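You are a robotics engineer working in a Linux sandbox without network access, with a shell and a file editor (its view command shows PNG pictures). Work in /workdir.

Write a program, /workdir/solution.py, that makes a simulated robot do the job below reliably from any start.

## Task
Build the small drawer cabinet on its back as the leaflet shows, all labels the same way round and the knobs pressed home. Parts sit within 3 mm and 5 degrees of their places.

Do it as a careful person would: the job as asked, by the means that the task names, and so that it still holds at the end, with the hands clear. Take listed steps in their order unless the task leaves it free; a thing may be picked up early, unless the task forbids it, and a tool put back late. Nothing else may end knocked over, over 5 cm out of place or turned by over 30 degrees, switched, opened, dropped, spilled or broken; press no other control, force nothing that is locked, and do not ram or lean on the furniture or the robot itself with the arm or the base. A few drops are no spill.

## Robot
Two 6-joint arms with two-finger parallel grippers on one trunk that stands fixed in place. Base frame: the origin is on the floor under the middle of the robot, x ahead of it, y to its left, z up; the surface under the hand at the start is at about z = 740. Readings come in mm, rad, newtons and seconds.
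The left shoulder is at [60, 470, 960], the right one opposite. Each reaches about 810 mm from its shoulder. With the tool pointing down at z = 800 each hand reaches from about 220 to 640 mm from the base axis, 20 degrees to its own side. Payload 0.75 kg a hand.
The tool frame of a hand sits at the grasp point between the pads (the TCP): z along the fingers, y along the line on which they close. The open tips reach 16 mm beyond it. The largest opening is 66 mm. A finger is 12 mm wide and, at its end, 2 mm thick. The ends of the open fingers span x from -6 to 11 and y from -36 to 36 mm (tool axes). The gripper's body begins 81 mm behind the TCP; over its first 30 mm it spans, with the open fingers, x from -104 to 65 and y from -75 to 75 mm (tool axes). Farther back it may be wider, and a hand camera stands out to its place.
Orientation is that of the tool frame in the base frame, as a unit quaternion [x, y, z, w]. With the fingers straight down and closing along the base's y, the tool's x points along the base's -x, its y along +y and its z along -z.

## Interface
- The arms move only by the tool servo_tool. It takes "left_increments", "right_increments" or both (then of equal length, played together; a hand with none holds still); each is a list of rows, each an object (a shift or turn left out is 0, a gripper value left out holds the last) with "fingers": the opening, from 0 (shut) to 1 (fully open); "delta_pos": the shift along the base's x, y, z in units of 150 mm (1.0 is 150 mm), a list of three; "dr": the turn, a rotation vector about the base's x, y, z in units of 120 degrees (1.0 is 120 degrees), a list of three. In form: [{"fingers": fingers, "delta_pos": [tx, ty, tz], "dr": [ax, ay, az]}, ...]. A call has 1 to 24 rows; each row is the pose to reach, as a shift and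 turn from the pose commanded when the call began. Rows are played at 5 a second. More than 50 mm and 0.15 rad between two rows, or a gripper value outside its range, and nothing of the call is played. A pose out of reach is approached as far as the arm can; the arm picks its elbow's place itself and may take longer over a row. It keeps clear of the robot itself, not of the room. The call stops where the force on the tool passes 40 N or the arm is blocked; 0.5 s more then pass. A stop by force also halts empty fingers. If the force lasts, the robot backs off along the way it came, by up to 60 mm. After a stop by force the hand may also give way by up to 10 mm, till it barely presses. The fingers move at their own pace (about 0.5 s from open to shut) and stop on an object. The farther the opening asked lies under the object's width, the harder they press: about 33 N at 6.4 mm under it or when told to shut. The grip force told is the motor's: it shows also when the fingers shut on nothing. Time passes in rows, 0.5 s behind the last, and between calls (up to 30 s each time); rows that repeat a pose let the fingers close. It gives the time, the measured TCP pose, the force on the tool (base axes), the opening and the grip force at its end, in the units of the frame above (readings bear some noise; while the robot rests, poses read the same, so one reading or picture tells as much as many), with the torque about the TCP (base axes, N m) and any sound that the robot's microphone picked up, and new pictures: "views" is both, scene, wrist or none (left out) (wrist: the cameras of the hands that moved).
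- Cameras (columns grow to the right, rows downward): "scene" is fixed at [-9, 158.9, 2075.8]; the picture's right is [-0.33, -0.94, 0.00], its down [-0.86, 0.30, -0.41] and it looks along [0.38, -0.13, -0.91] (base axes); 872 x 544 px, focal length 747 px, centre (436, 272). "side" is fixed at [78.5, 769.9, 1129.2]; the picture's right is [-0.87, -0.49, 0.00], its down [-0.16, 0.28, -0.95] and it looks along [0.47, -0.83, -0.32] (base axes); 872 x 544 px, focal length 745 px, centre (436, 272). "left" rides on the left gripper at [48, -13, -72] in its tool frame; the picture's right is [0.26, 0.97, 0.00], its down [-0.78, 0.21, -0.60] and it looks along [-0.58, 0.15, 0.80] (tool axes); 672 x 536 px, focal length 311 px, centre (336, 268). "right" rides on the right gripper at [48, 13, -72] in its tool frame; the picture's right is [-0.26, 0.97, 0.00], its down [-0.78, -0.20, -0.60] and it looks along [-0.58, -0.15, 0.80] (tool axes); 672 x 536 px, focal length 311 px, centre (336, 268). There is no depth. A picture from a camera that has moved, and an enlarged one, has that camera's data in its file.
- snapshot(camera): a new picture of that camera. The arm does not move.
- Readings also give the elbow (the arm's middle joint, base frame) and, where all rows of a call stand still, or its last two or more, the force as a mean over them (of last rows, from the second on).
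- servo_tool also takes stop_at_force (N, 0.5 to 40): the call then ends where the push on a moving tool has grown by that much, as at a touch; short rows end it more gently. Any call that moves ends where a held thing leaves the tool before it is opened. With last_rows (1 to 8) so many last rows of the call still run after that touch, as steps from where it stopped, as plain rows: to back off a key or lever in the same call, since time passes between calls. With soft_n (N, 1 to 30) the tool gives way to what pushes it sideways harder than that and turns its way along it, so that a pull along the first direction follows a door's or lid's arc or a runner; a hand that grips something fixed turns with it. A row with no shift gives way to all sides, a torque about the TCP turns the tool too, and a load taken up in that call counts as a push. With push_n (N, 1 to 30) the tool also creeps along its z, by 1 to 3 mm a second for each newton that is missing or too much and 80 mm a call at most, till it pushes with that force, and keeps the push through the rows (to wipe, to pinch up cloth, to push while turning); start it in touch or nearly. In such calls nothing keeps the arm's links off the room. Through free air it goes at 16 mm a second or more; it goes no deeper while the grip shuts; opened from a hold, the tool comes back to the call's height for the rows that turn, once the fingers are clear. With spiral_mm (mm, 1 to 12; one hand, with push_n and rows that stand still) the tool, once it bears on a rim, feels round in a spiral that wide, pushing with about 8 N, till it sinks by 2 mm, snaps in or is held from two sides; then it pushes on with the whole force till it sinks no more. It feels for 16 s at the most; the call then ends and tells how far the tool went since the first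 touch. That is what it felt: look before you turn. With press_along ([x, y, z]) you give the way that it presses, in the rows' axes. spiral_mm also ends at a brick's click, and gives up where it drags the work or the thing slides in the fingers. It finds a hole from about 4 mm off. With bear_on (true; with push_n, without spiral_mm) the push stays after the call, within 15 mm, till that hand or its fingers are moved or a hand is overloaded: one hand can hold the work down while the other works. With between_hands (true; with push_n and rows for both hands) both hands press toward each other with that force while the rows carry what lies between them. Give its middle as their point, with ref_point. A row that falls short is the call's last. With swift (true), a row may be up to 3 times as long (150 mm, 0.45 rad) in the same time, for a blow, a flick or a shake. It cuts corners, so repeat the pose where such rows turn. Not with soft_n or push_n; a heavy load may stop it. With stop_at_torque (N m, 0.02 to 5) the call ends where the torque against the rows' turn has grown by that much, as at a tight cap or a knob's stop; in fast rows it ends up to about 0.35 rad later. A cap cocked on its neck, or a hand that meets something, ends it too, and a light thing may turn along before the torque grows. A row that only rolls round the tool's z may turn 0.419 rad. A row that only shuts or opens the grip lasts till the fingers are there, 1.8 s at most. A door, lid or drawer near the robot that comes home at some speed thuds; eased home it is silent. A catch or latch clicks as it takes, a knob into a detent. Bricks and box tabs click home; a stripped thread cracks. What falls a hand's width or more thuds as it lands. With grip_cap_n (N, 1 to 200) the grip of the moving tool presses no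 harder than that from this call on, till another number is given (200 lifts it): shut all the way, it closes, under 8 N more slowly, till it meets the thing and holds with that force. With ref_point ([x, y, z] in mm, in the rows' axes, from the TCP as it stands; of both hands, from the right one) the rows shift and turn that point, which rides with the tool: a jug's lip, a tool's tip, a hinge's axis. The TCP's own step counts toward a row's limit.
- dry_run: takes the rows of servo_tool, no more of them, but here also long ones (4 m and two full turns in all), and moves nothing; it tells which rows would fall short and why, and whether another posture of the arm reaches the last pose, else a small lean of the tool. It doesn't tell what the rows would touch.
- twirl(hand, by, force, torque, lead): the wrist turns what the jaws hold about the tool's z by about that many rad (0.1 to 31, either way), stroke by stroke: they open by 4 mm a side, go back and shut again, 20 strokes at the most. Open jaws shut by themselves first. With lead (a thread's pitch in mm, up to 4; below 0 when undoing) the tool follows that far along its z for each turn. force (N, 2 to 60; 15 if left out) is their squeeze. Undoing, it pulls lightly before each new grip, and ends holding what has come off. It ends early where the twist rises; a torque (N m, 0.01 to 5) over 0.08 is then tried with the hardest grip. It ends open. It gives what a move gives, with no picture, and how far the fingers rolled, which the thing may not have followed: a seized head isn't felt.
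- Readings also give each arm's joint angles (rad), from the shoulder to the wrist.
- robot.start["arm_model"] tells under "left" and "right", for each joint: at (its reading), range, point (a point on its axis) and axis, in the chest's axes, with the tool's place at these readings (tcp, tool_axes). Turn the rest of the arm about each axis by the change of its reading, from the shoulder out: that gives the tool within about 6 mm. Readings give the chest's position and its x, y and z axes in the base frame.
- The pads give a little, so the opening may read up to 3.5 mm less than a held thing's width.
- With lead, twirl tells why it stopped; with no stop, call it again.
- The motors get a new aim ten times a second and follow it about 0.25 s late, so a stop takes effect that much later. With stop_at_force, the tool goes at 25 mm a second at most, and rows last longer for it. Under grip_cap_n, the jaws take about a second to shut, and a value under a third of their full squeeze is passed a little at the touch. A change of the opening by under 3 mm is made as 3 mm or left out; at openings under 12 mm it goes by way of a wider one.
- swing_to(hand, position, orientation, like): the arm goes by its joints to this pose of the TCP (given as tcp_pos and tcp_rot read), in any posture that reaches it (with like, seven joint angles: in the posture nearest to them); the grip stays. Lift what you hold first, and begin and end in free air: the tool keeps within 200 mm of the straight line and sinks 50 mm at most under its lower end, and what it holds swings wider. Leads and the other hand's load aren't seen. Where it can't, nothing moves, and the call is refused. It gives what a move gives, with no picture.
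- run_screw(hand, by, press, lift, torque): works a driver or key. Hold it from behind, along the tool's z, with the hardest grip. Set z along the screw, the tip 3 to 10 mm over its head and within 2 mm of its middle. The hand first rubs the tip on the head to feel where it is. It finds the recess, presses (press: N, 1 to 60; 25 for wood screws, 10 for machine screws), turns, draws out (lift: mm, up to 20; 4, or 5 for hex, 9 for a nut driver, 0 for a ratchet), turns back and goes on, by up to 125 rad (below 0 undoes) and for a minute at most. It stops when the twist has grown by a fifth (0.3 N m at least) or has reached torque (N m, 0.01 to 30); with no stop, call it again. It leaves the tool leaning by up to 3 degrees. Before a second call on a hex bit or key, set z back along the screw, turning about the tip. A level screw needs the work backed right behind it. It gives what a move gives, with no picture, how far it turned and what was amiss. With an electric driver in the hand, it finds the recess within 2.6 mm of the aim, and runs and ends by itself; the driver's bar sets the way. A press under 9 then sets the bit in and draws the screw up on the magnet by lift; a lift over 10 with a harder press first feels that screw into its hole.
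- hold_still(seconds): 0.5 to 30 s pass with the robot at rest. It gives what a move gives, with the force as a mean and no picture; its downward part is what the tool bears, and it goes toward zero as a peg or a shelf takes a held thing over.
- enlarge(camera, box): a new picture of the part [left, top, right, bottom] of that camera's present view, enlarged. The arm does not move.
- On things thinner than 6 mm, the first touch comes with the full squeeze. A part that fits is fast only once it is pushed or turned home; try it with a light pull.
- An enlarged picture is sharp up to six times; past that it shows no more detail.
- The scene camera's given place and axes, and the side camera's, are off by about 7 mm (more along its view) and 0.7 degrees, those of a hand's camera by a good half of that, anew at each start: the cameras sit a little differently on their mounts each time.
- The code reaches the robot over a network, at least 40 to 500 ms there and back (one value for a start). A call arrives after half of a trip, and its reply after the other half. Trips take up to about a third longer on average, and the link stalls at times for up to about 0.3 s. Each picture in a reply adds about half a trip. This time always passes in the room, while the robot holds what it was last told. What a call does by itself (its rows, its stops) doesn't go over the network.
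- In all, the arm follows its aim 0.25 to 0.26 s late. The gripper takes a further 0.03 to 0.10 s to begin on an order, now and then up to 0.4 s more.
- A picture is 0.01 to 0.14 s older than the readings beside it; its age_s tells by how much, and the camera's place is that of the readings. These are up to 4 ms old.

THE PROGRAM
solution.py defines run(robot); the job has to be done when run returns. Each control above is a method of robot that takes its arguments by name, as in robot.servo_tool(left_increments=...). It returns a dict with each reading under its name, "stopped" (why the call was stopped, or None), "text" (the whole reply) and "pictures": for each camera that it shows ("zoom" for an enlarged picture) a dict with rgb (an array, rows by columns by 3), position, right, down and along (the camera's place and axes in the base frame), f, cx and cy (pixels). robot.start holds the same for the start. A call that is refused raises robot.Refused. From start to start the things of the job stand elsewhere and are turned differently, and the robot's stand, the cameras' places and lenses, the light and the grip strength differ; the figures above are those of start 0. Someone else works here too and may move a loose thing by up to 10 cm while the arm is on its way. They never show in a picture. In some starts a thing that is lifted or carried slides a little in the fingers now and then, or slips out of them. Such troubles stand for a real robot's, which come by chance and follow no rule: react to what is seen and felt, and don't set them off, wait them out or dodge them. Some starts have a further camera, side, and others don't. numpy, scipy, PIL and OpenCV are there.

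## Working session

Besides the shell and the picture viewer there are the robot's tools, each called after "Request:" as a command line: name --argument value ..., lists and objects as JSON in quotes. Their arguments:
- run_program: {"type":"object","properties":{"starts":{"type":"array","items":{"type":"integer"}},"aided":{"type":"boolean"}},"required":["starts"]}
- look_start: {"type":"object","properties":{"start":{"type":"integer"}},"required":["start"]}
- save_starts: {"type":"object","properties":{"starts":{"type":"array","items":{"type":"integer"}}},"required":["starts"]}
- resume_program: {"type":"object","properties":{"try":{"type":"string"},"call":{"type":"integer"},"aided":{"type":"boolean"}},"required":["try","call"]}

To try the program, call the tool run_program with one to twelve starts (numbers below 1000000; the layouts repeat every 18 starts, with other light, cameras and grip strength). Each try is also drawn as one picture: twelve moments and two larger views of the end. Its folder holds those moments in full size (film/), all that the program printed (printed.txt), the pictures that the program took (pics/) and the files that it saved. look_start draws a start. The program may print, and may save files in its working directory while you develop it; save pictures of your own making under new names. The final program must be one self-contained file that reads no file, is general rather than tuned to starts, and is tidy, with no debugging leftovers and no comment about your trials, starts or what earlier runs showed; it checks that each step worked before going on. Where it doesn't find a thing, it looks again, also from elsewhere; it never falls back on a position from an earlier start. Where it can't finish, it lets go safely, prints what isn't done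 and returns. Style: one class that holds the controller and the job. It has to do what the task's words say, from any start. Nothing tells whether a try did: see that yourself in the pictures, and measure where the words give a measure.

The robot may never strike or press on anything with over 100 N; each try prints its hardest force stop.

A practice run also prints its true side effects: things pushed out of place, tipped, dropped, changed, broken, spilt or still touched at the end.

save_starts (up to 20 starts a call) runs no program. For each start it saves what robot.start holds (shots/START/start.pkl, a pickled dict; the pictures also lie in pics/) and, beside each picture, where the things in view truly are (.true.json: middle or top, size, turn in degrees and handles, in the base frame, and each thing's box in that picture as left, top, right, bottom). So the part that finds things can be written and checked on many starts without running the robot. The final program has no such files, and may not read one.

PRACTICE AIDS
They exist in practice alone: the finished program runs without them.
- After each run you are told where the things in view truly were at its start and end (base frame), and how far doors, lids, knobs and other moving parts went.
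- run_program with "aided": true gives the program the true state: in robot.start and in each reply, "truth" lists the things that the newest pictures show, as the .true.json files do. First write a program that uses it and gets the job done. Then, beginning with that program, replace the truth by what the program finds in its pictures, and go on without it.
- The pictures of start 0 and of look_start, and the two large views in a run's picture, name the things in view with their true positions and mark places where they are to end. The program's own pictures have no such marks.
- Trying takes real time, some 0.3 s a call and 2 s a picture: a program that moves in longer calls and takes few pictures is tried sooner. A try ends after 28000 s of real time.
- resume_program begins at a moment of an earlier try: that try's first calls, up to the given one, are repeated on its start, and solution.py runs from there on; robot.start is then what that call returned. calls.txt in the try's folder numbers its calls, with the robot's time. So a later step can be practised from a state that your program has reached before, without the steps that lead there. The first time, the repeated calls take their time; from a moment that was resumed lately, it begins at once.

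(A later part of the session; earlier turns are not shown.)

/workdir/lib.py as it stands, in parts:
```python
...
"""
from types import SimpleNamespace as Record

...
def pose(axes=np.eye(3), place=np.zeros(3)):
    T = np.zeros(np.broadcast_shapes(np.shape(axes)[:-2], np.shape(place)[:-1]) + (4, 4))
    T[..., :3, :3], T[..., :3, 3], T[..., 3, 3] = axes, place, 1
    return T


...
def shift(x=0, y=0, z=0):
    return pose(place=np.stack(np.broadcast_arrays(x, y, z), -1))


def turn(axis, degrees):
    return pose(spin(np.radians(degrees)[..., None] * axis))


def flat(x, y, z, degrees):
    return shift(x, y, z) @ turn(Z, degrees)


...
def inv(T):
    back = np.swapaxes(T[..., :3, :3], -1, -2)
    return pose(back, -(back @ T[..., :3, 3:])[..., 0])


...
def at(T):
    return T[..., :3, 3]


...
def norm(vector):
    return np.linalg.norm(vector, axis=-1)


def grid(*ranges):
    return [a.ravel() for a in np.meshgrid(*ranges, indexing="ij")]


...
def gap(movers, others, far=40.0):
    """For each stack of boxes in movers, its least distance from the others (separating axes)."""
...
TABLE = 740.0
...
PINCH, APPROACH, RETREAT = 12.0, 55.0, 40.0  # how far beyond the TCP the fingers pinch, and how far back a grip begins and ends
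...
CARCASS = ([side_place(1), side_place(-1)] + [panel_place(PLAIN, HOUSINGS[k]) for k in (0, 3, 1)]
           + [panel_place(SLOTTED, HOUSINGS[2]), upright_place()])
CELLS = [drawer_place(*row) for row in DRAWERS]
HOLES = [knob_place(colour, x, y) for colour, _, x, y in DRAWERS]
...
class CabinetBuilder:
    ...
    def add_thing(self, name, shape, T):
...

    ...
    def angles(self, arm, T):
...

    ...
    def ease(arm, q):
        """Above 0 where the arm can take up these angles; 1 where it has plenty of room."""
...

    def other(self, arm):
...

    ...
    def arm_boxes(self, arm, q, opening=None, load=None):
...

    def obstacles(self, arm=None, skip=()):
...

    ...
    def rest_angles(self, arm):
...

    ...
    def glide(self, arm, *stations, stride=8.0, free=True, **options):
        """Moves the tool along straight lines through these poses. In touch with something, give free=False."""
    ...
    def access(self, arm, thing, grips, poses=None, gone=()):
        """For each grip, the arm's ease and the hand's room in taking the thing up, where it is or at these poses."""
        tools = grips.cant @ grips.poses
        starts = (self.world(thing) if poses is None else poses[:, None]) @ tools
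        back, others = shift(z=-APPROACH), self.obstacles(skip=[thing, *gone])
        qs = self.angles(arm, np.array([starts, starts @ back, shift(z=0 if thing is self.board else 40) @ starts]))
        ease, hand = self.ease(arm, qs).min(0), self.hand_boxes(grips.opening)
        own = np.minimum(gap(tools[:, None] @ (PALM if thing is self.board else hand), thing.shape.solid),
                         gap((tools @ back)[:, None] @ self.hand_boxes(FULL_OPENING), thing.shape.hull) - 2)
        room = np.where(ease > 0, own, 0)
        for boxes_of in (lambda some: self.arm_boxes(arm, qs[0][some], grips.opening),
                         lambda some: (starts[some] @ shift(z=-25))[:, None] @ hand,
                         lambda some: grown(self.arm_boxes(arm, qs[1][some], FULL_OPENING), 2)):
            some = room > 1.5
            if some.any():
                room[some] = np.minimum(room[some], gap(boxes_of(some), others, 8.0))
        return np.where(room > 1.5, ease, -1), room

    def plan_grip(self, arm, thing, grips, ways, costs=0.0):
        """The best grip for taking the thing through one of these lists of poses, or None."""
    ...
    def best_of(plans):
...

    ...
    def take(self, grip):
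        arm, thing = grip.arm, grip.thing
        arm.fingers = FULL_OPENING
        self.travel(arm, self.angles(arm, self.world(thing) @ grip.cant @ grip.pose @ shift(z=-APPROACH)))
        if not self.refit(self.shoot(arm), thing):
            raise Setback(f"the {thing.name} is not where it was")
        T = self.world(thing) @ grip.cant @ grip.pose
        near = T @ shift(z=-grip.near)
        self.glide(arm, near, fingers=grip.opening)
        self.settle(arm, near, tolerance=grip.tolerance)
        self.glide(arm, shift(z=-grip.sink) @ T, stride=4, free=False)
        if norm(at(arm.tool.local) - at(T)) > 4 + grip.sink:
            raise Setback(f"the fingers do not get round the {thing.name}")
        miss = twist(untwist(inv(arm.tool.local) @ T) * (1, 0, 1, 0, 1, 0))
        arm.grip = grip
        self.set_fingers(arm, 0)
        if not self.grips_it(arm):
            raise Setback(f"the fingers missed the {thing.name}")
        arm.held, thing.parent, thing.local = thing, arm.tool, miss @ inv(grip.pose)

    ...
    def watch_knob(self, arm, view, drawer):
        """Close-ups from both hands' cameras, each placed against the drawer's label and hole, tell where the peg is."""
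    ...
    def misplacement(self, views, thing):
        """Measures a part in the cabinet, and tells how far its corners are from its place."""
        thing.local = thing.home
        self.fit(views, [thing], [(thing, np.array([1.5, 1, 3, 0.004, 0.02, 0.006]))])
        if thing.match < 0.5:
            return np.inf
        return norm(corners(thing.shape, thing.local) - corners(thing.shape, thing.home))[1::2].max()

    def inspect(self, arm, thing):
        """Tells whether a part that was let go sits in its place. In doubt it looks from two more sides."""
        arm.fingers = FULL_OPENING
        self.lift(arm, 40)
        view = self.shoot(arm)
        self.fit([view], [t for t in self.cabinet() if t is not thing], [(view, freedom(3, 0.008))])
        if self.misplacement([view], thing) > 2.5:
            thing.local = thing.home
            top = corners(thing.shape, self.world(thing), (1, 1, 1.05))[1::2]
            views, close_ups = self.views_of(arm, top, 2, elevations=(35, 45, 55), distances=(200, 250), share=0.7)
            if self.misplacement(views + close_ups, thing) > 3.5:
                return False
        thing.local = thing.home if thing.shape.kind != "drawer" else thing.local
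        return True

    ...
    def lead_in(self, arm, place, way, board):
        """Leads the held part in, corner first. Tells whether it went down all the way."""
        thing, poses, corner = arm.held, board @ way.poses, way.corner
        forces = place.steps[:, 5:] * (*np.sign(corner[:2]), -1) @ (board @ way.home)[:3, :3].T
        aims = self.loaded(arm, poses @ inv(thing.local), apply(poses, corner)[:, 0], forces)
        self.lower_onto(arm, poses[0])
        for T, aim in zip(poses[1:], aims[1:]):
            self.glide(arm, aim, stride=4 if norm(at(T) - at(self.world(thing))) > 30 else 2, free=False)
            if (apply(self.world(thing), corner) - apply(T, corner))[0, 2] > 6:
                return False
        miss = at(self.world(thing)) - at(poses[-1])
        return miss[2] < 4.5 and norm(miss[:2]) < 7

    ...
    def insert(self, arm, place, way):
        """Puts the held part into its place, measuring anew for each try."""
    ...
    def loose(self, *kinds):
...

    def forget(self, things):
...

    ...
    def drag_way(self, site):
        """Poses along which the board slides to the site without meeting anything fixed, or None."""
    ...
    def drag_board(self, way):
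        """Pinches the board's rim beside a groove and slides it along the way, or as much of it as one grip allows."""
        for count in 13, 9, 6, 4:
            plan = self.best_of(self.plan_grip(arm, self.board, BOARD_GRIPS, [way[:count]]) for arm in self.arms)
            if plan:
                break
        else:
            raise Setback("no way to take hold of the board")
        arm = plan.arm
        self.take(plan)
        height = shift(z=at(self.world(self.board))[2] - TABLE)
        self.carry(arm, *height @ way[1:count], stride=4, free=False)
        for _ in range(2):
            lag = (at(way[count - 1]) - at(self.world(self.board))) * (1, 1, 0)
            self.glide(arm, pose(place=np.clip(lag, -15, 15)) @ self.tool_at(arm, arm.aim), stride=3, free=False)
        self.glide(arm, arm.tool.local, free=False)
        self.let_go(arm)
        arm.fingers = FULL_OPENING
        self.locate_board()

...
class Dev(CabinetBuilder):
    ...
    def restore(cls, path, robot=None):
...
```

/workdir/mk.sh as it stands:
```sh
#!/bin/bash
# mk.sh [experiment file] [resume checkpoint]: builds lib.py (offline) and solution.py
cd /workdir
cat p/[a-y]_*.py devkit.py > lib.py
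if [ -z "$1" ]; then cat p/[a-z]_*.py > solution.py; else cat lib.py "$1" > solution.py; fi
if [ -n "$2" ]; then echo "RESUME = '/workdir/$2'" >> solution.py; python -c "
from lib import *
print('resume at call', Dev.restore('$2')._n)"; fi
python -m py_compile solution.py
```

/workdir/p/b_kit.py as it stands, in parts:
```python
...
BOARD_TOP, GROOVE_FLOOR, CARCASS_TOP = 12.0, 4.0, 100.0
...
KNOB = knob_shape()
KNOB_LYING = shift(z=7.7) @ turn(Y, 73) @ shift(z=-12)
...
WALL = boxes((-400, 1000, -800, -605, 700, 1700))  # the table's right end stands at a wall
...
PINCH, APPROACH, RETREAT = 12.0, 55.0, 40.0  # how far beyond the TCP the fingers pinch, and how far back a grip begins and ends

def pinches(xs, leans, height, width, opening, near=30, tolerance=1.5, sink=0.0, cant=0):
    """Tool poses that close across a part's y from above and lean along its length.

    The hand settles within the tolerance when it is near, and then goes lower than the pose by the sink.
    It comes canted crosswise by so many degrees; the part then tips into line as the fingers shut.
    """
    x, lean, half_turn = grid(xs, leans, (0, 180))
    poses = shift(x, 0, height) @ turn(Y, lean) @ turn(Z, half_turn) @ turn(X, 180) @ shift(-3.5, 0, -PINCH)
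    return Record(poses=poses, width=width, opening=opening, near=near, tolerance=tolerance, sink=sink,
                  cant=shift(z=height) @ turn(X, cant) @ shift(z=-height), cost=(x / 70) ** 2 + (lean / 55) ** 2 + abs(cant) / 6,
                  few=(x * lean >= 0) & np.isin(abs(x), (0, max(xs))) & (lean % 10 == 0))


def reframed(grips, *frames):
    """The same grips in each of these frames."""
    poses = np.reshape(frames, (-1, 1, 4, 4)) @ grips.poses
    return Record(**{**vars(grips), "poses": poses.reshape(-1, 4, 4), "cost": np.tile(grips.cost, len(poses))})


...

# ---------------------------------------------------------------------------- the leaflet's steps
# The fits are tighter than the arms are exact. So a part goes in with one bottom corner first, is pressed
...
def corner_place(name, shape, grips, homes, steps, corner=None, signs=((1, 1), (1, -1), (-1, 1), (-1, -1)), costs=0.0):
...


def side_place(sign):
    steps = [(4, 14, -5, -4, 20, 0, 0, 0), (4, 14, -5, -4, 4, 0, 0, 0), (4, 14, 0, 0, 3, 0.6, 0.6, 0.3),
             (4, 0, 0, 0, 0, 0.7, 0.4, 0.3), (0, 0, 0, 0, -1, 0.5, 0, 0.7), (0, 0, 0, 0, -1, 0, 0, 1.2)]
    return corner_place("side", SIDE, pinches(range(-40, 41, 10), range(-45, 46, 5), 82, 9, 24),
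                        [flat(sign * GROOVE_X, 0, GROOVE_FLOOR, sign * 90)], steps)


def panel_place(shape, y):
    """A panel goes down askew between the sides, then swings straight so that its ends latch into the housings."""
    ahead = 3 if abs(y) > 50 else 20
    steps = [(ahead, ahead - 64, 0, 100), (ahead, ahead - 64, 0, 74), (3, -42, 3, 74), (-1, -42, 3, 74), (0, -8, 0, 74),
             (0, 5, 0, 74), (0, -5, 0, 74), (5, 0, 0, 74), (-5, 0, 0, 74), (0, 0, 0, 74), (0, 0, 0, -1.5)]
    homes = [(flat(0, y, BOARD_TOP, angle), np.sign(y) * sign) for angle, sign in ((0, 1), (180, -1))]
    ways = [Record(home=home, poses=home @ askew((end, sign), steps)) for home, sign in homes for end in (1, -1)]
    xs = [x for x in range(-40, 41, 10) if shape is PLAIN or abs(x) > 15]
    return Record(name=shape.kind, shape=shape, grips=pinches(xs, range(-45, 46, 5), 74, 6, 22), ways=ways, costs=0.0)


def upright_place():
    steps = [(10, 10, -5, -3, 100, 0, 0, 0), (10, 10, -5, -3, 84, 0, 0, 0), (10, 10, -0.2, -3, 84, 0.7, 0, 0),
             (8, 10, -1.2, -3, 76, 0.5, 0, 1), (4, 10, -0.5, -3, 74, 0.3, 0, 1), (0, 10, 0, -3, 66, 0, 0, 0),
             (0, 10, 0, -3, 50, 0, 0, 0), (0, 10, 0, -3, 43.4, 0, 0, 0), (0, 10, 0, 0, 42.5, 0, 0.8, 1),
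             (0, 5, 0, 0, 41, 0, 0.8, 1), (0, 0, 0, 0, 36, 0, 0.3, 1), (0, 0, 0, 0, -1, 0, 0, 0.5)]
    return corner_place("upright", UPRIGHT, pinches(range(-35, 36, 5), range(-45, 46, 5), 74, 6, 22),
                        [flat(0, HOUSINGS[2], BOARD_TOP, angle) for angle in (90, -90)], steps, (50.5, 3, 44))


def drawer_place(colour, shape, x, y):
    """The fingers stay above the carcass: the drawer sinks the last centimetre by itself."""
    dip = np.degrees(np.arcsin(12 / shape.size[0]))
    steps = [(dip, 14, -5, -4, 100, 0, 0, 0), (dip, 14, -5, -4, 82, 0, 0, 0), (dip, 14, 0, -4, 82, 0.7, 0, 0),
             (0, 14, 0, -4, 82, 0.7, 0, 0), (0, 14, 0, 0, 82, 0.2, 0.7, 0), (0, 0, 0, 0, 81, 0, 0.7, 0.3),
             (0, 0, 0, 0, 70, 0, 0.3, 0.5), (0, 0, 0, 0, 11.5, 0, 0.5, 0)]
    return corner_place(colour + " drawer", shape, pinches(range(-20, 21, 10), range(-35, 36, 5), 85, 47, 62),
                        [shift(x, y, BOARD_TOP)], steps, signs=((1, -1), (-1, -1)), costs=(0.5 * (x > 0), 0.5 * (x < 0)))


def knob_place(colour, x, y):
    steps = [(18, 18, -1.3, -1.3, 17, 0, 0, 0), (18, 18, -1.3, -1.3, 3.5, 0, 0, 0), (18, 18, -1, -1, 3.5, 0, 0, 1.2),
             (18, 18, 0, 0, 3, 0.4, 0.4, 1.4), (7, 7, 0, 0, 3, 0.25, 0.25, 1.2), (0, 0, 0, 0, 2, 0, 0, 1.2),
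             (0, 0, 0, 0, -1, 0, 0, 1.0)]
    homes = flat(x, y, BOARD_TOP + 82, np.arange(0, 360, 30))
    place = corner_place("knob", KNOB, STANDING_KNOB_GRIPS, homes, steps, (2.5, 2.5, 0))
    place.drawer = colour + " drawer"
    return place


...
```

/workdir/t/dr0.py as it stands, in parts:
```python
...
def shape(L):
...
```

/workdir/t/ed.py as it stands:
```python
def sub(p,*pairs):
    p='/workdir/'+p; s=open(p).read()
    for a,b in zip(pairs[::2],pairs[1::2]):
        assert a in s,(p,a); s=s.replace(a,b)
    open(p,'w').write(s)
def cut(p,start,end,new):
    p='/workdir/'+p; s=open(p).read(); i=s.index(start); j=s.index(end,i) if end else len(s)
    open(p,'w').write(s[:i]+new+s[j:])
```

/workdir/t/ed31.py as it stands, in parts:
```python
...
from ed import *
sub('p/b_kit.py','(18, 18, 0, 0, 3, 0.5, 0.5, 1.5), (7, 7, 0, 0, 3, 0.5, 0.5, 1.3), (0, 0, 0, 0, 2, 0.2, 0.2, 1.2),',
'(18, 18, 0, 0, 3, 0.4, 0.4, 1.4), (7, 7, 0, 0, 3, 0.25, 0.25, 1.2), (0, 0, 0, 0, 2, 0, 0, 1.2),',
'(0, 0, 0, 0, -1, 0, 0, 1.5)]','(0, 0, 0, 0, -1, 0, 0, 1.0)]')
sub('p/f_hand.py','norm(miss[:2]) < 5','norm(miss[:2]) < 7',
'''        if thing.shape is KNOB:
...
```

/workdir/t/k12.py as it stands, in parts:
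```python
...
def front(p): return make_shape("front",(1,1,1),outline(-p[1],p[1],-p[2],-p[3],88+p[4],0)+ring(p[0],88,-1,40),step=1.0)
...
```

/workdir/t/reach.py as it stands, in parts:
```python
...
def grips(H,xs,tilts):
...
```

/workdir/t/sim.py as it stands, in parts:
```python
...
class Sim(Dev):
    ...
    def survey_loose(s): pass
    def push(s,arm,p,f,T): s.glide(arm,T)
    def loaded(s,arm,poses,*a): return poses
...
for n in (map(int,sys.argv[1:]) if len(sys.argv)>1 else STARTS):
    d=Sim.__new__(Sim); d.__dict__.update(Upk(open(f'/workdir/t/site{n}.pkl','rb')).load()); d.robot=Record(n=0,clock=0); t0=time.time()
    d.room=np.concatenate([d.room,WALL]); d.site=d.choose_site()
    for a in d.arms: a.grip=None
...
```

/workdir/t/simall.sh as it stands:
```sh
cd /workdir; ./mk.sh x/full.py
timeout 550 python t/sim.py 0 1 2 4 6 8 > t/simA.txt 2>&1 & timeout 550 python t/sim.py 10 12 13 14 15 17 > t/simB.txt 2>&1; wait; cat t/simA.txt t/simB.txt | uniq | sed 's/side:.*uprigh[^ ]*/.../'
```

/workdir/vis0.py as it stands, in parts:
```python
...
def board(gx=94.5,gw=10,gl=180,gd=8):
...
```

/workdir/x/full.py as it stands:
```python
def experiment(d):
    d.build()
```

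```bash
cd /workdir && grep -n -A22 "take plain\|take slotted" runs/046_start11/log.txt | cut -c1-170 | tail -70
```

```text
26:[146 t=425] take plain panel left merit 1.9 lean 30 [510. 167. 747.] for [ 0. 81. 12.]
27-[148 t=429]   refit plain panel True 0.96 [-0.   0.3  0.4  0.1 -0.   0. ]
28-[151 t=436]   taken: open 5.0 moved [ 0.6  0.   0.7  0.2 -0.1  0.1]
29-[163 t=467]   watch: board [ 1.7 -1.5 -0.4 -0.   0.1  0.6] held [0.5 0.4 0.2 0.3 0.2 0.1] 0.83 689
30-[173 t=508]   latch_in False [ 0.8  3.5  9.7  0.4 -0.9  0.6]
31-[185 t=538]   watch: board [-2.2  0.6 -0.  -0.  -0.  -0.2] held [ 1.  -0.2 -0.1 -0.1 -1.2  0.1] 0.88 760
32-[194 t=577]   latch_in True [ 1.7 -0.4  0.6 -0.1 -0.2 -0.2]
33-[198 t=584]   misplaced 3.0 0.96 160 [ 0.4 -0.2 -1.9  0.1 -0.6 -0.1]
34-[204 t=593]   misplaced 1.1 0.96 669 [-0.4 -0.4 -0.1 -0.2 -0.3  0. ]
35-[204 t=593] CK 3 done
36:[204 t=593] take plain panel left merit 2.3 lean 0 [505. 383. 747.] for [  0. -81.  12.]
37-[206 t=599]   refit plain panel True 1.0 [ 0.5 -0.7  0.1 -0.2 -0.   0. ]
38-[209 t=606]   taken: open 5.0 moved [ 0.3 -0.4 -0.5 -0.   0.1 -0.1]
39-[221 t=632]   watch: board [-0.  -0.4  0.8  0.   0.  -0. ] held [  0.3   0.8 -17.4   0.5  -0.2   0.1] 0.91 959
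40-[230] STOPPED stopped in row 6 (left hand): the held thing left the tool; the commanded pose is now the measured one
41-[230 t=668] CK RECOVER
42-[250 t=710] loose: blu(594,-225,1.0) red(586,-310,1.0) gre(464,-297,1.0) yel(473,-212,1.0) wid(517,-388,1.0) kno(362,-386,1.0) kno(367,-336,1.0) kno(373,-288,1.0) kno(
43-[250 t=710] CK 3 done
44:[250 t=710] take plain panel left merit 2.3 lean 0 [302.  30. 829.] for [  0. -81.  12.]
45-[252 t=738]   refit plain panel False 0.59 [0. 0. 0. 0. 0. 0.]
46-[252 t=738]   taken: open 65.5 moved [0. 0. 0. 0. 0. 0.]
47-[252 t=738] CK RECOVER
48-[269 t=772] loose: blu(595,-225,1.0) red(586,-309,1.0) gre(465,-297,1.0) yel(473,-212,1.0) wid(517,-388,1.0) kno(362,-386,1.0) kno(367,-336,1.0) kno(372,-286,1.0) kno(
49-[269 t=772] CK 3 done
50:[269 t=772] take plain panel left merit 2.3 lean 0 [302.  30. 829.] for [  0. -81.  12.]
51-[271 t=798]   refit plain panel True 0.61 [ 0.2  3.7  2.1 -1.  -0.  -2.9]
52-[274 t=806]   taken: open 0.0 moved [ 0.2  3.7  2.1 -1.  -0.  -2.9]
53-[274 t=806] CK RECOVER
54-[291 t=840] loose: blu(594,-225,1.0) red(586,-309,1.0) gre(465,-297,1.0) yel(473,-212,1.0) wid(517,-388,1.0) kno(362,-386,1.0) kno(367,-336,1.0) kno(373,-288,1.0) kno(
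55-[291 t=840] CK 3 done
56:[291 t=840] take plain panel left merit 2.3 lean 1 [306.  29. 831.] for [  0. -81.  12.]
57-[293 t=868]   refit plain panel False 0.53 [0. 0. 0. 0. 0. 0.]
58-[293 t=868]   taken: open 66.0 moved [0. 0. 0. 0. 0. 0.]
59-[293 t=868] CK RECOVER
60-[308 t=898] loose: blu(595,-225,1.0) red(586,-309,1.0) gre(465,-297,1.0) yel(473,-212,1.0) wid(517,-388,1.0) kno(362,-386,1.0) kno(368,-336,1.0) kno(372,-286,1.0) kno(
61-[308 t=898] CK 3 done
62:[308 t=898] take plain panel left merit 2.3 lean 1 [306.  29. 831.] for [  0. -81.  12.]
63-[310 t=926]   refit plain panel False 0.5 [0. 0. 0. 0. 0. 0.]
64-[310 t=926]   taken: open 66.0 moved [0. 0. 0. 0. 0. 0.]
65-[310 t=926] CK RECOVER
66-[325 t=953] loose: blu(595,-225,1.0) red(586,-309,1.0) gre(465,-297,1.0) yel(474,-212,1.0) wid(517,-388,1.0) kno(361,-386,1.0) kno(367,-337,1.0) kno(372,-287,1.0) kno(
67-[325 t=953] CK 3 done
68:[325 t=953] take plain panel left merit 2.3 lean 1 [306.  29. 831.] for [  0. -81.  12.]
69-[327 t=980]   refit plain panel False 0.51 [0. 0. 0. 0. 0. 0.]
70-[327 t=980]   taken: open 66.0 moved [0. 0. 0. 0. 0. 0.]
```

```bash
cd /workdir && cat > t/e40.py <<'EOF'
import sys; sys.path.insert(0,'/workdir/t')
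from ed import *
cut('p/b_kit.py','def pinches(','# ---------------------------------------------------------------------------- the leaflet', '''def pinches(xs, leans, height, width, opening, near=35, tolerance=1.5, sink=0.0, cants=(0,)):
    """Tool poses that close across a part's y from above and lean along its length: as they take it, and as they hold it.

    The hand settles within the tolerance when it is near, and then goes lower than the pose by the sink.
    It may come canted crosswise by some degrees; the part then tips into line as the fingers shut.
    """
    x, lean, half_turn, cant = grid(xs, leans, (0, 180), cants)
    holds = shift(x, 0, height) @ turn(Y, lean) @ turn(Z, half_turn) @ turn(X, 180) @ shift(-3.5, 0, -PINCH)
    return Record(holds=holds, takes=shift(z=height) @ turn(X, cant) @ shift(z=-height) @ holds,
                  width=width, opening=opening, near=near, tolerance=tolerance, sink=sink,
                  cost=(x / 70) ** 2 + (lean / 55) ** 2 + abs(cant) / 6,
                  few=(x * lean >= 0) & np.isin(abs(x), (0, max(xs))) & (lean % 10 == 0))


def reframed(grips, *frames, alike=False):
    """The same grips in each of these frames. A part that is alike in all of them is held the same way."""
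    frames = np.reshape(frames, (-1, 1, 4, 4))
    holds = np.broadcast_to(np.eye(4), frames.shape) @ grips.holds if alike else frames @ grips.holds
    return Record(**{**vars(grips), "holds": holds.reshape(-1, 4, 4), "takes": (frames @ grips.takes).reshape(-1, 4, 4),
                     "cost": np.tile(grips.cost, len(frames))})


def chosen(grips, some):
    return Record(**{**vars(grips), "holds": grips.holds[some], "takes": grips.takes[some], "cost": grips.cost[some]})


# The board is held by a rim beside a groove. Where the hand lacks room, it leans over the board.
BOARD_GRIPS = [reframed(pinches(range(-70, 71, 10), (-25, -15, 0, 15, 25), 0, 10.7, 17.5, 12, 0.7),
                        turn(Z, np.array([90, -90])) @ shift(0, 105.2, BOARD_TOP - 0.5 - lean / 20) @ turn(X, lean))
               for lean in (0, 8, 14)]
STANDING_KNOB_GRIPS = reframed(pinches([0], (-30, -15, 0, 15, 30), 19, 18, 32, 30, 0.7),
                               turn(Z, np.arange(0, 180, 30)), alike=True)
LYING_KNOB_GRIPS = pinches([0], (-27, -35, -43), 19.5, 18, 30, 30, 0.7, sink=1.0)
# A lying knob is carried across its head, or end to end.
KNOB_CARRYING_GRIPS = [
    reframed(pinches([0], range(-30, 31, 15), -0.5, 18, 28, 30, 0.7, sink=2.0), shift(z=19) @ turn(Y, -73)),
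    reframed(pinches([0], range(-30, 31, 10), 7.5, 24, 36, 30, 0.7, sink=4.5), inv(KNOB_LYING) @ turn(Z, 90))]


def drawer_carrying_grips(shape):
    """Across the front or the back, through the open side round an end wall, and canted across the front."""
    a, wall = shape.size[0] / 2, pose(np.column_stack([Z, X, Y]), 44 * Z)
    return [reframed(pinches((15 - a, 0, a - 15), range(-60, 61, 10), 72, 47, 64), np.eye(4), shift(z=88) @ turn(Y, 180)),
            reframed(pinches((-20, -10, 0), range(-60, 61, 10), 4, 4, 22), shift(2 - a) @ wall, shift(a - 2) @ wall),
            pinches((20 - a, 0, a - 20), range(-30, 31, 15), 79, 47, 65, cants=(-14, 14))]


''')
sub('p/b_kit.py','pinches(range(-40, 41, 10), range(-45, 46, 5), 82, 9, 24)','pinches(range(-40, 41, 10), range(-45, 46, 5), 72, 9, 24, 40)',
 'pinches(xs, range(-45, 46, 5), 74, 6, 22)','pinches(xs, range(-45, 46, 5), 64, 6, 20, 40)',
 'pinches(range(-35, 36, 5), range(-45, 46, 5), 74, 6, 22)','pinches(range(-35, 36, 5), range(-45, 46, 5), 64, 6, 20, 40)',
 'the drawer sinks the last centimetre by itself','the drawer slides down the last bit by itself',
 '(0, 0, 0, 0, 11.5, 0, 0.5, 0)','(0, 0, 0, 0, 28.5, 0, 0.5, 0)',
 'range(-35, 36, 5), 85, 47, 62)','range(-35, 36, 5), 68, 47, 62)')
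cut('p/b_kit.py','def knob_place','    place.drawer','''def knob_place(colour, x, y):
    """A knob dips only toward a finger: any other way, it would roll between the pads."""
    steps = [(0, 25, 0, -1.8, 17, 0, 0, 0), (0, 25, 0, -1.8, 3.5, 0, 0, 0), (0, 25, 0, -1.4, 3.5, 0, 0, 1.2),
             (0, 25, 0, 0, 3, 0, 0.55, 1.4), (0, 10, 0, 0, 3, 0, 0.35, 1.2), (0, 0, 0, 0, 2, 0, 0, 1.2),
             (0, 0, 0, 0, -1, 0, 0, 1.0)]
    homes = flat(x, y, BOARD_TOP + 82, np.arange(0, 360, 15))
    place = corner_place("knob", KNOB, STANDING_KNOB_GRIPS, homes, steps, (0, 3.5, 0), [(0, 1)])
''')
sub('p/f_hand.py','tools = grips.cant @ grips.poses','tools = grips.takes','grips.poses','grips.holds',
 'pose=grips.holds[usable[g[k]]], way=w[k],\n                              merit','hold=grips.holds[usable[g[k]]],\n                              take=grips.takes[usable[g[k]]], way=w[k], merit',
 'grip.cant @ grip.pose','grip.take','inv(grip.pose)','inv(grip.hold)',
 'thing.local = thing.home if thing.shape.kind != "drawer" else thing.local','thing.local = thing.home',
 'return miss[2] < 4.5 and norm(miss[:2]) < 7','return miss[2] < 4.5 and (thing.shape is not KNOB or norm(miss[:2]) < 7)')
sub('p/g_job.py','grips.poses','grips.holds',
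 '''        for count in 13, 9, 6, 4:
            plan = self.best_of(self.plan_grip(arm, self.board, BOARD_GRIPS, [way[:count]]) for arm in self.arms)
''','''        for count, grips in product((13, 9, 6, 4), BOARD_GRIPS):
            plan = self.best_of(self.plan_grip(arm, self.board, grips, [way[:count]]) for arm in self.arms)
''')
sub('p/a_geom.py','from types','from itertools import product\nfrom types')
sub('devkit.py','g.pose','g.take')
sub('t/sim.py','g.pose','g.take')
EOF
python t/e40.py && ./mk.sh x/full.py && cat > t/b1.py <<'EOF'
import sys; sys.path.insert(0,'/workdir')
from lib import *
for f in 'runs/046_start5/ck_0091.pkl','runs/046_start9/ck_0084.pkl':
    d=Dev.restore(f); way=d.drag_way(d.site)
    for k,G in enumerate(BOARD_GRIPS):
      for arm in d.arms:
        e,r=d.access(arm,d.board,G); p=d.plan_grip(arm,d.board,G,[way])
        print(f[5:16],k,arm.name,(e>0).sum(),r.max().round(1),p and (round(p.merit,2),round(p.ease,2),at(p.hold).round()))
EOF
python t/b1.py
```

```text
046_start5/ 0 left 1 2.7 None
046_start5/ 0 right 0 0.0 None
046_start5/ 1 left 97 5.3 (np.float64(1.69), np.float64(0.82), array([-104.,  -13.,   23.]))
046_start5/ 1 right 106 4.7 (np.float64(1.44), np.float64(0.73), array([104.,  24.,  23.]))
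046_start5/ 2 left 78 3.7 (np.float64(1.26), np.float64(0.58), array([-102.,  -13.,   22.]))
046_start5/ 2 right 107 3.7 (np.float64(1.37), np.float64(0.83), array([102., -13.,  22.]))
046_start9/ 0 left 0 0.0 None
046_start9/ 0 right 2 4.8 None
046_start9/ 1 left 20 5.2 (np.float64(0.88), np.float64(0.5), array([-104.,  -53.,   23.]))
046_start9/ 1 right 34 5.2 None
046_start9/ 2 left 34 3.6 (np.float64(0.59), np.float64(0.61), array([-103.,  -46.,   21.]))
046_start9/ 2 right 18 3.6 (np.float64(-0.12), np.float64(0.12), array([102., -43.,  22.]))
```

```bash
cd /workdir && for n in 5 7 9 11 16; do f=$(grep -m1 "CK board" runs/046_start$n/log.txt | sed 's/\[\([0-9]*\) .*/\1/'); cp runs/046_start$n/ck_$(printf %04d $f).pkl t/site$n.pkl; done; cat tr.py | head -30
python - <<'EOF'
import sys; sys.path.insert(0,'/workdir/t')
from ed import *
sub('t/sim.py',"    def push(s,arm,p,f,T): s.glide(arm,T)","    def push(s,arm,p,f,T): s.glide(arm,T); s.snapped=True\n    def watch_knob(s,arm,view,drawer): return s.board.local",
 "d.room=np.concatenate([d.room,WALL]); d.site","d.room=np.concatenate([d.room,WALL]); d.moves={}; d.site")
open('/workdir/t/simall.sh','w').write('''cd /workdir; ./mk.sh x/full.py
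timeout 1500 python t/sim.py 0 1 2 4 5 6 7 8 > t/simA.txt 2>&1 & timeout 1500 python t/sim.py 9 10 11 12 13 14 15 16 17 > t/simB.txt 2>&1; wait; cat t/simA.txt t/simB.txt | uniq | cut -c1-700
''')
EOF
timeout 570 bash t/simall.sh
```

```text
from lib import *
import json
def truth(n):
    T={}
    for f in glob.glob(f'/workdir/shots/{n%18}/pics/*.true.json'):
        for t in json.load(open(f))['things']: T[(t['name'],tuple(t['centre']))]=t
    return list(T.values())
def load(n):
    d=Dev.restore(glob.glob(f'/workdir/runs/01[56]_start{n}/ck_survey.pkl')[0]); d.V={k:[unstrip(v) for v in vs] for k,vs in d._x.items()}; d._x=None
    for k,vs in d.V.items():
        for i,v in enumerate(vs): v.arm=d.left if k=='left' or k=='cal' and abs(at(d.tool_at(d.left,v.told+d.left.offsets)@d.left.mount)-at(v.local)).max()<1 else d.right; v.hands={a.name:a.tool.local for a in d.arms}
    for a in d.arms: d.learn_table_colour(a,[v for v in d.V['cal'] if v.arm is a])
    d.off=at(d.board.local)-[t for t in truth(n) if 'board' in t['name']][0]['centre']; d.off[2]=0
    return d
STARTS=[0,1,2,4,6,8,10,12,13,14,15,17]
def load2(n):
    d=load(n); d.things=d.things[:1]
    K={'rack':RACK,'side':SIDE,'plain panel':PLAIN,'slotted panel':SLOTTED,'upright':UPRIGHT,'leaflet':LEAFLET,'tray':TRAY,'drawer':DRAWER}
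    for name,kind,T in pickle.load(open(f'/workdir/t/things{n}.pkl','rb'))[1:]: d.add_thing(name,WIDE_DRAWER if name=='wide' else K[kind],T)
    return d
0 [358.  14.] -100 10s knob*:r3.2/0 ->(326,-195) board*:r1.2/15 side:l1.6/15 side:l2.0/0 plain:l2.0/20 plain:l2.2/1 plain:l1.7/5 slotte:l2.1/5 uprigh:l1.7/10 blue d:r1.9/0 wide d:r1.8/5 yellow:r1.8/5 green:r1.5/15 red dr*:r4.8/0 ->(437,-300) red dr:r1.4/20 knob:r1.8/0 knob:r1.5/15 knob:r1.8/0 knob:r0.8/46 knob:r1.5/15 25s
1 [322. -58.] -10 9s board*:r1.6/15 side:l1.0/20 side:l1.9/5 plain:r-0.5/40 plain:l2.2/5 plain:l1.2/20 slotte:l2.1/10 uprigh:l1.7/10 wide d:r1.9/1 blue d:r1.9/1 red dr:r1.9/0 green:r1.9/1 yellow:r1.8/0 knob:r1.6/0 knob:r1.5/15 knob:r1.3/15 knob:r1.0/15 knob:r0.9/15 17s
2 [334. -22.] -110 9s board*:r1.7/8 side:l1.4/15 side:l2.0/0 plain:l1.7/35 plain:l2.2/0 plain:l1.7/5 slotte:l2.0/15 uprigh:l1.7/10 yellow:r1.9/0 blue d:r1.9/0 green:r1.6/1 red dr:r1.5/10 wide d:r0.3/30 Setback: out of the right arm's reach.
Setback: out of the right arm's reach.
Stopped: out of the right arm's reach.
14s
4 [346.  26.] -90 8s board*:l1.1/15 side:l1.5/15 side:l1.9/2 plain:l2.2/10 plain:l2.2/0 plain:l1.7/0 slotte:l2.1/0 uprigh:l1.7/10 wide d:r1.9/0 blue d:r1.9/0 yellow:r1.7/5 green:r1.6/15 red dr*:r4.4/23 ->(437,-285) red dr:r1.4/20 knob:r1.8/0 knob:r1.5/15 knob:r1.7/0 knob*:r3.2/0 ->(417,-281) knob:r0.5/46 knob:r1.5/15 22s
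5 [322.  26.] -100 8s knob*:r3.2/0 ->(429,-491) board*:r1.4/8 side:l1.9/10 side:l2.0/0 plain:l2.1/10 plain:l2.2/1 plain:l1.7/0 slotte:l2.1/0 uprigh:l1.7/10 blue d:r1.9/0 yellow:r1.7/10 green:r1.6/15 wide d:r1.5/5 red dr:r1.5/15 knob:r1.5/0 knob:r1.5/15 knob:r1.4/15 knob:r0.9/46 Setback: no knob can be taken up.
Setback: no knob can be taken up.
Stopped: no knob can be taken up.
17s
6 [358.  14.] -100 8s board*:r2.1/0 side:l1.6/15 side:l1.9/0 plain:l2.0/20 plain:l2.2/0 plain:l1.7/5 slotte:l2.1/5 uprigh:l1.7/10 blue d:r1.9/0 wide d:r1.8/5 yellow:r1.8/0 green:r1.6/15 red dr*:r3.1/30 ->(433,-300) red dr:r1.5/20 knob:r1.8/0 knob:r1.5/15 knob:r1.8/0 knob:r0.8/15 knob:r1.5/15 19s
7 [370.  26.] -100 10s knob*:r3.3/0 ->(477,-289) board*:r0.8/15 side:l1.6/15 side:l2.0/0 plain:l2.0/20 plain:l2.2/0 plain:l1.7/0 slotte:l2.1/5 uprigh:l1.7/10 blue d:r1.8/0 yellow:r1.8/5 wide d:r1.7/1 green:r1.5/20 red dr*:r4.5/10 ->(437,-375) red dr:r1.3/25 knob:r1.6/15 knob:r0.9/46 knob:r1.8/0 Setback: no knob can be taken up.
Setback: no knob can be taken up.
Stopped: no knob can be taken up.
21s
8 [358.  26.] -100 8s yellow*:r4.2/19 ->(377,-210) board*:r1.4/0 side:l1.8/10 side:l2.0/0 plain:l2.0/20 plain:l2.2/0 plain:l1.7/0 slotte:l2.1/5 uprigh:l1.7/10 wide d:r1.8/5 blue d:r1.8/0 yellow:r1.8/5 green:r1.5/15 red dr*:r4.8/0 ->(437,-315) red dr:r1.4/20 knob:r1.7/0 knob:r1.4/15 knob:r1.7/0 knob*:r3.3/0 ->(443,-310) knob:r0.9/46 knob*:r1.9/20 ->(447,-306) knob:r0.9/46 29s
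MB 202
9 [358.  14.] -100 9s board*:l0.9/8 side:l1.5/15 side:l2.0/0 plain:l2.0/20 plain:l2.2/0 plain:l1.7/5 slotte:l2.1/5 uprigh:l1.7/10 blue d:r1.9/0 yellow:r1.8/5 wide d:r1.7/0 green:r0.8/30 red dr*:r4.4/20 ->(437,-300) red dr:r1.4/20 knob:r1.8/0 knob:r1.5/15 knob:r1.8/0 knob:r0.8/15 knob:r1.8/0 24s
10 [406. -34.] -90 6s yellow*:r1.6/13 ->(513,-285) board*:r2.1/0 side:l2.0/2 Setback: no side can be taken up.
Setback: no side can be taken up.
Stopped: no side can be taken up.
9s
11 [370.  26.] -100 5s board*:r1.9/0 side:l1.7/10 side:l2.0/0 plain:l2.0/20 plain:l2.2/0 plain:l1.7/0 slotte:l2.1/5 uprigh:l1.7/10 yellow:r1.8/5 green:r1.5/15 blue d:r1.1/5 wide d:r0.9/0 red dr*:r4.7/10 ->(457,-315) red dr:r1.3/25 knob:r1.6/15 knob:r1.0/15 knob:r1.8/0 Setback: no knob can be taken up.
Setback: no knob can be taken up.
Stopped: no knob can be taken up.
16s
12 [370. -22.] -100 7s yellow*:r4.1/13 ->(597,-345) board*:r2.1/0 side:l0.1/25 side:l1.9/5 plain:l1.7/30 plain:l2.2/5 plain:l1.6/10 slotte:l2.0/20 uprigh:l1.6/15 blue d:r1.7/0 yellow:r1.8/0 green:r1.7/9 wide d*:r4.8/1 ->(457,-330) wide d:r1.9/0 red dr*:r2.0/19 ->(457,-300) red dr:r1.6/15 knob:r1.8/0 knob:r1.6/15 knob:r1.8/0 knob:r1.5/15 knob:r1.8/0 25s
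13 [370.  26.] -100 9s yellow*:r3.4/1 ->(397,-254) board*:r1.0/15 side:l1.6/15 side:l2.0/0 plain:l2.0/20 plain:l2.2/0 plain:l1.7/5 slotte:l2.1/5 uprigh:l1.7/10 green:r1.5/20 wide d:r1.1/0 blue d*:r4.8/0 ->(437,-345) blue d:r1.8/5 yellow*:r3.9/40 ->(437,-300) yellow:r1.7/10 Setback: no red drawer can be taken up.
Setback: no red drawer can be taken up.
Stopped: no red drawer can be taken up.
43s
14 [334. -10.] -110 11s board*:r1.6/0 side:l1.7/15 side:l2.0/0 plain:l1.8/25 plain:l2.2/0 plain:l1.7/5 slotte:l2.1/10 uprigh:l1.7/10 yellow:r1.9/0 blue d:r1.9/1 green:r1.2/1 wide d*:r4.9/1 ->(429,-300) wide d:r1.9/0 red dr*:r3.7/20 ->(427,-307) red dr*:r4.6/20 ->(449,-285) red dr:r1.7/15 knob:r1.8/0 knob:r1.6/15 knob:r1.7/0 knob:r1.5/15 knob:r1.5/15 36s
15 [346.  14.] -100 8s yellow*:r4.4/0 ->(433,-495) board*:r1.9/0 side:l1.6/15 side:l2.0/0 plain:l2.0/20 plain:l2.2/0 plain:l1.7/0 slotte:l2.1/5 uprigh:l1.7/10 blue d:r1.9/0 wide d:r1.9/0 yellow:r1.8/5 green:r1.6/10 red dr:r0.7/10 knob:r1.8/0 knob:r1.5/15 knob:r1.7/0 knob:r1.1/15 knob*:r3.1/0 ->(423,-309) knob:r0.8/46 23s
16 [334.  14.] -100 8s board*:l0.4/15 side:l1.7/10 side:l2.0/0 plain:l2.1/15 plain:l2.2/0 plain:l1.7/0 slotte:l2.1/5 uprigh:l1.7/10 blue d:r1.9/0 yellow:r1.9/0 green:r1.5/20 wide d:r1.8/1 red dr:r1.5/7 knob:r1.8/0 knob:r1.6/15 knob:r1.5/15 knob:r1.4/15 knob:r1.2/15 16s
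17 [346.  14.] -100 7s board*:l1.2/25 side:l1.6/15 side:l2.0/0 plain:l2.0/20 plain:l2.2/0 plain:l1.7/0 slotte:l2.1/5 uprigh:l1.7/10 blue d:r1.9/0 yellow:r1.8/5 wide d:r1.8/0 green:r1.6/15 red dr:r1.4/16 knob:r1.8/0 knob:r1.6/15 knob:r1.8/0 knob:r1.1/15 knob:r1.5/15 16s
MB 228
```

```bash
cd /workdir && grep -h -m1 "loose:" runs/046_start{5,7,9,11,16}/log.txt | cut -c1-330; cat > t/g1.py <<'EOF'
import sys; sys.path.insert(0,'/workdir')
from lib import *
for n,site in (11,flat(370,26,TABLE,-100)),(7,flat(370,26,TABLE,-100)),(5,flat(322,26,TABLE,-100)):
    d=Dev.restore(f't/site{n}.pkl'); print(n,[at(t.local).round() for t in d.loose('knob')])
    for place in HOLES:
        ways=site@np.array([w.poses for w in place.ways]); out=[]
        for arm in d.arms:
            for G in STANDING_KNOB_GRIPS, LYING_KNOB_GRIPS:
                e=d.ease(arm,d.angles(arm,ways[:,None]@G.holds[:10,None])).min(-1); out.append(round(e.max(),2))
        print('  ',place.drawer,at(ways[0,-1]).round(),out)
EOF
python t/g1.py
```

```text
[78 t=241] loose: blu(500,-209,1.0) red(500,-294,1.0) gre(345,-292,1.0) yel(378,-209,1.0) wid(440,-379,1.0) kno(286,-395,1.0) kno(286,-345,1.0) kno(286,-294,1.0) kno(299,-111,0.3) kno(379,-170,0.3)
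[74 t=230] loose: blu(548,-214,1.0) red(580,-309,1.0) gre(396,-358,1.0) yel(406,-212,1.0) wid(541,-404,1.0) kno(333,-399,1.0) kno(333,-349,1.0) kno(333,-299,1.0) kno(334,-199,1.0) kno(324,-87,0.3)
[70 t=178] loose: blu(549,-205,1.0) red(631,-279,1.0) gre(411,-393,1.0) yel(401,-167,1.0) wid(566,-394,1.0) kno(336,-392,1.0) kno(335,-342,1.0) kno(335,-291,1.0) kno(335,-242,1.0) kno(334,-192,1.0)
[69 t=194] loose: blu(595,-224,1.0) red(586,-309,1.0) gre(465,-296,1.0) yel(474,-212,1.0) wid(516,-388,1.0) kno(363,-387,1.0) kno(368,-337,1.0) kno(373,-286,1.0) kno(376,-238,1.0) kno(382,-188,1.0)
[73 t=199] loose: blu(499,-212,1.0) red(574,-313,1.0) gre(434,-298,1.0) yel(378,-211,1.0) wid(438,-382,1.0) kno(284,-396,1.0) kno(284,-346,1.0) kno(284,-295,1.0) kno(285,-246,1.0) kno(285,-196,1.0)
11 [array([ 363., -387.,  746.]), array([ 368., -337.,  746.]), array([ 373., -286.,  746.]), array([ 376., -238.,  746.]), array([ 382., -188.,  746.])]
   wide drawer [317.  35. 833.] [np.float64(1.0), np.float64(1.0), np.float64(1.0), np.float64(1.0)]
   green drawer [378.  72. 833.] [np.float64(1.0), np.float64(1.0), np.float64(1.0), np.float64(1.0)]
   blue drawer [362. -20. 833.] [np.float64(1.0), np.float64(1.0), np.float64(1.0), np.float64(1.0)]
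   red drawer [431.  63. 833.] [np.float64(1.0), np.float64(1.0), np.float64(1.0), np.float64(1.0)]
   yellow drawer [415. -30. 833.] [np.float64(1.0), np.float64(1.0), np.float64(1.0), np.float64(1.0)]
7 [array([ 333., -399.,  746.]), array([ 333., -349.,  746.]), array([ 333., -299.,  746.]), array([ 334., -199.,  746.]), array([324., -87., 744.])]
   wide drawer [317.  35. 833.] [np.float64(1.0), np.float64(1.0), np.float64(1.0), np.float64(1.0)]
   green drawer [378.  72. 833.] [np.float64(1.0), np.float64(1.0), np.float64(1.0), np.float64(1.0)]
   blue drawer [362. -20. 833.] [np.float64(1.0), np.float64(1.0), np.float64(1.0), np.float64(1.0)]
   red drawer [431.  63. 833.] [np.float64(1.0), np.float64(1.0), np.float64(1.0), np.float64(1.0)]
   yellow drawer [415. -30. 833.] [np.float64(1.0), np.float64(1.0), np.float64(1.0), np.float64(1.0)]
5 [array([ 286., -395.,  746.]), array([ 286., -345.,  746.]), array([ 286., -294.,  746.]), array([ 299., -111.,  744.]), array([ 379., -170.,  744.])]
   wide drawer [269.  35. 833.] [np.float64(1.0), np.float64(1.0), np.float64(1.0), np.float64(1.0)]
   green drawer [330.  72. 833.] [np.float64(1.0), np.float64(1.0), np.float64(1.0), np.float64(1.0)]
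   blue drawer [314. -20. 833.] [np.float64(1.0), np.float64(1.0), np.float64(1.0), np.float64(1.0)]
   red drawer [383.  63. 833.] [np.float64(1.0), np.float64(1.0), np.float64(1.0), np.float64(1.0)]
   yellow drawer [367. -30. 833.] [np.float64(1.0), np.float64(1.0), np.float64(1.0), np.float64(1.0)]
```

```bash
cd /workdir && cat > t/g2.py <<'EOF'
import sys; sys.path.insert(0,'/workdir')
from lib import *
d=Dev.restore('t/site11.pkl'); d.board.local=flat(370,26,TABLE,-100)
d.forget(d.loose('drawer','side','plain panel','slotted panel','upright'))
for p in CARCASS+CELLS+HOLES[:3]:
    t=d.add_thing(p.name,p.shape,p.ways[0].home); t.parent=d.board
place=HOLES[3]; ways=d.board.local@np.array([w.poses for w in place.ways]); G=STANDING_KNOB_GRIPS
for arm in d.arms:
    d.other(arm).q=d.rest_angles(d.other(arm))
    for k in d.loose('knob')[:2]:
        e,r=d.access(arm,k,G); print(arm.name,at(k.local).round(),(e.reshape(6,10).max(0)).round(1))
    tools=ways[:,None]@G.holds[:10,None]; tools=np.concatenate([tools,tools[...,-1:,:,:]@shift(z=-RETREAT)],-3)
    qs=d.angles(arm,tools); e=d.ease(arm,qs).min(-1)
    room=gap(d.arm_boxes(arm,qs.reshape(-1,6),G.opening),d.obstacles()).reshape(24,10,-1)
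    print(e.max(0).round(1)); print(np.where(e>0,room.min(-1),-9).max(0).round(1)); print(room[:,2].max(0).round(1),room[:,0].max(0).round(1))
EOF
python t/g2.py
```

```text
left [ 363. -387.  746.] [-1. -1. -1. -1. -1. -1. -1. -1. -1. -1.]
left [ 368. -337.  746.] [-1. -1. -1. -1. -1. -1. -1. -1. -1. -1.]
[1.  1.  1.  1.  0.8 0.8 1.  1.  1.  1. ]
[0.7 1.2 1.9 2.1 3.4 3.4 2.1 1.9 1.2 0.7]
[15.9  2.4  2.4  1.9  7.2  9.3  6.3 40. ] [14.7  1.2  1.2  0.7  5.9  8.   5.  39.7]
right [ 363. -387.  746.] [1.  1.  1.  1.  0.7 0.7 1.  1.  1.  1. ]
right [ 368. -337.  746.] [1.  1.  1.  1.  0.9 0.9 1.  1.  1.  1. ]
[ 0.6  1.  -0.4 -0.7 -0.7 -0.7 -0.7 -0.3  1.   0.7]
[ 0.7  1.2 -9.  -9.  -9.  -9.  -9.  -9.   1.2  0.7]
[15.9  2.4  2.4  1.9  7.2  9.3  6.3 36.4] [14.7  1.2  1.2  0.7  5.9  8.   5.  39.7]
```

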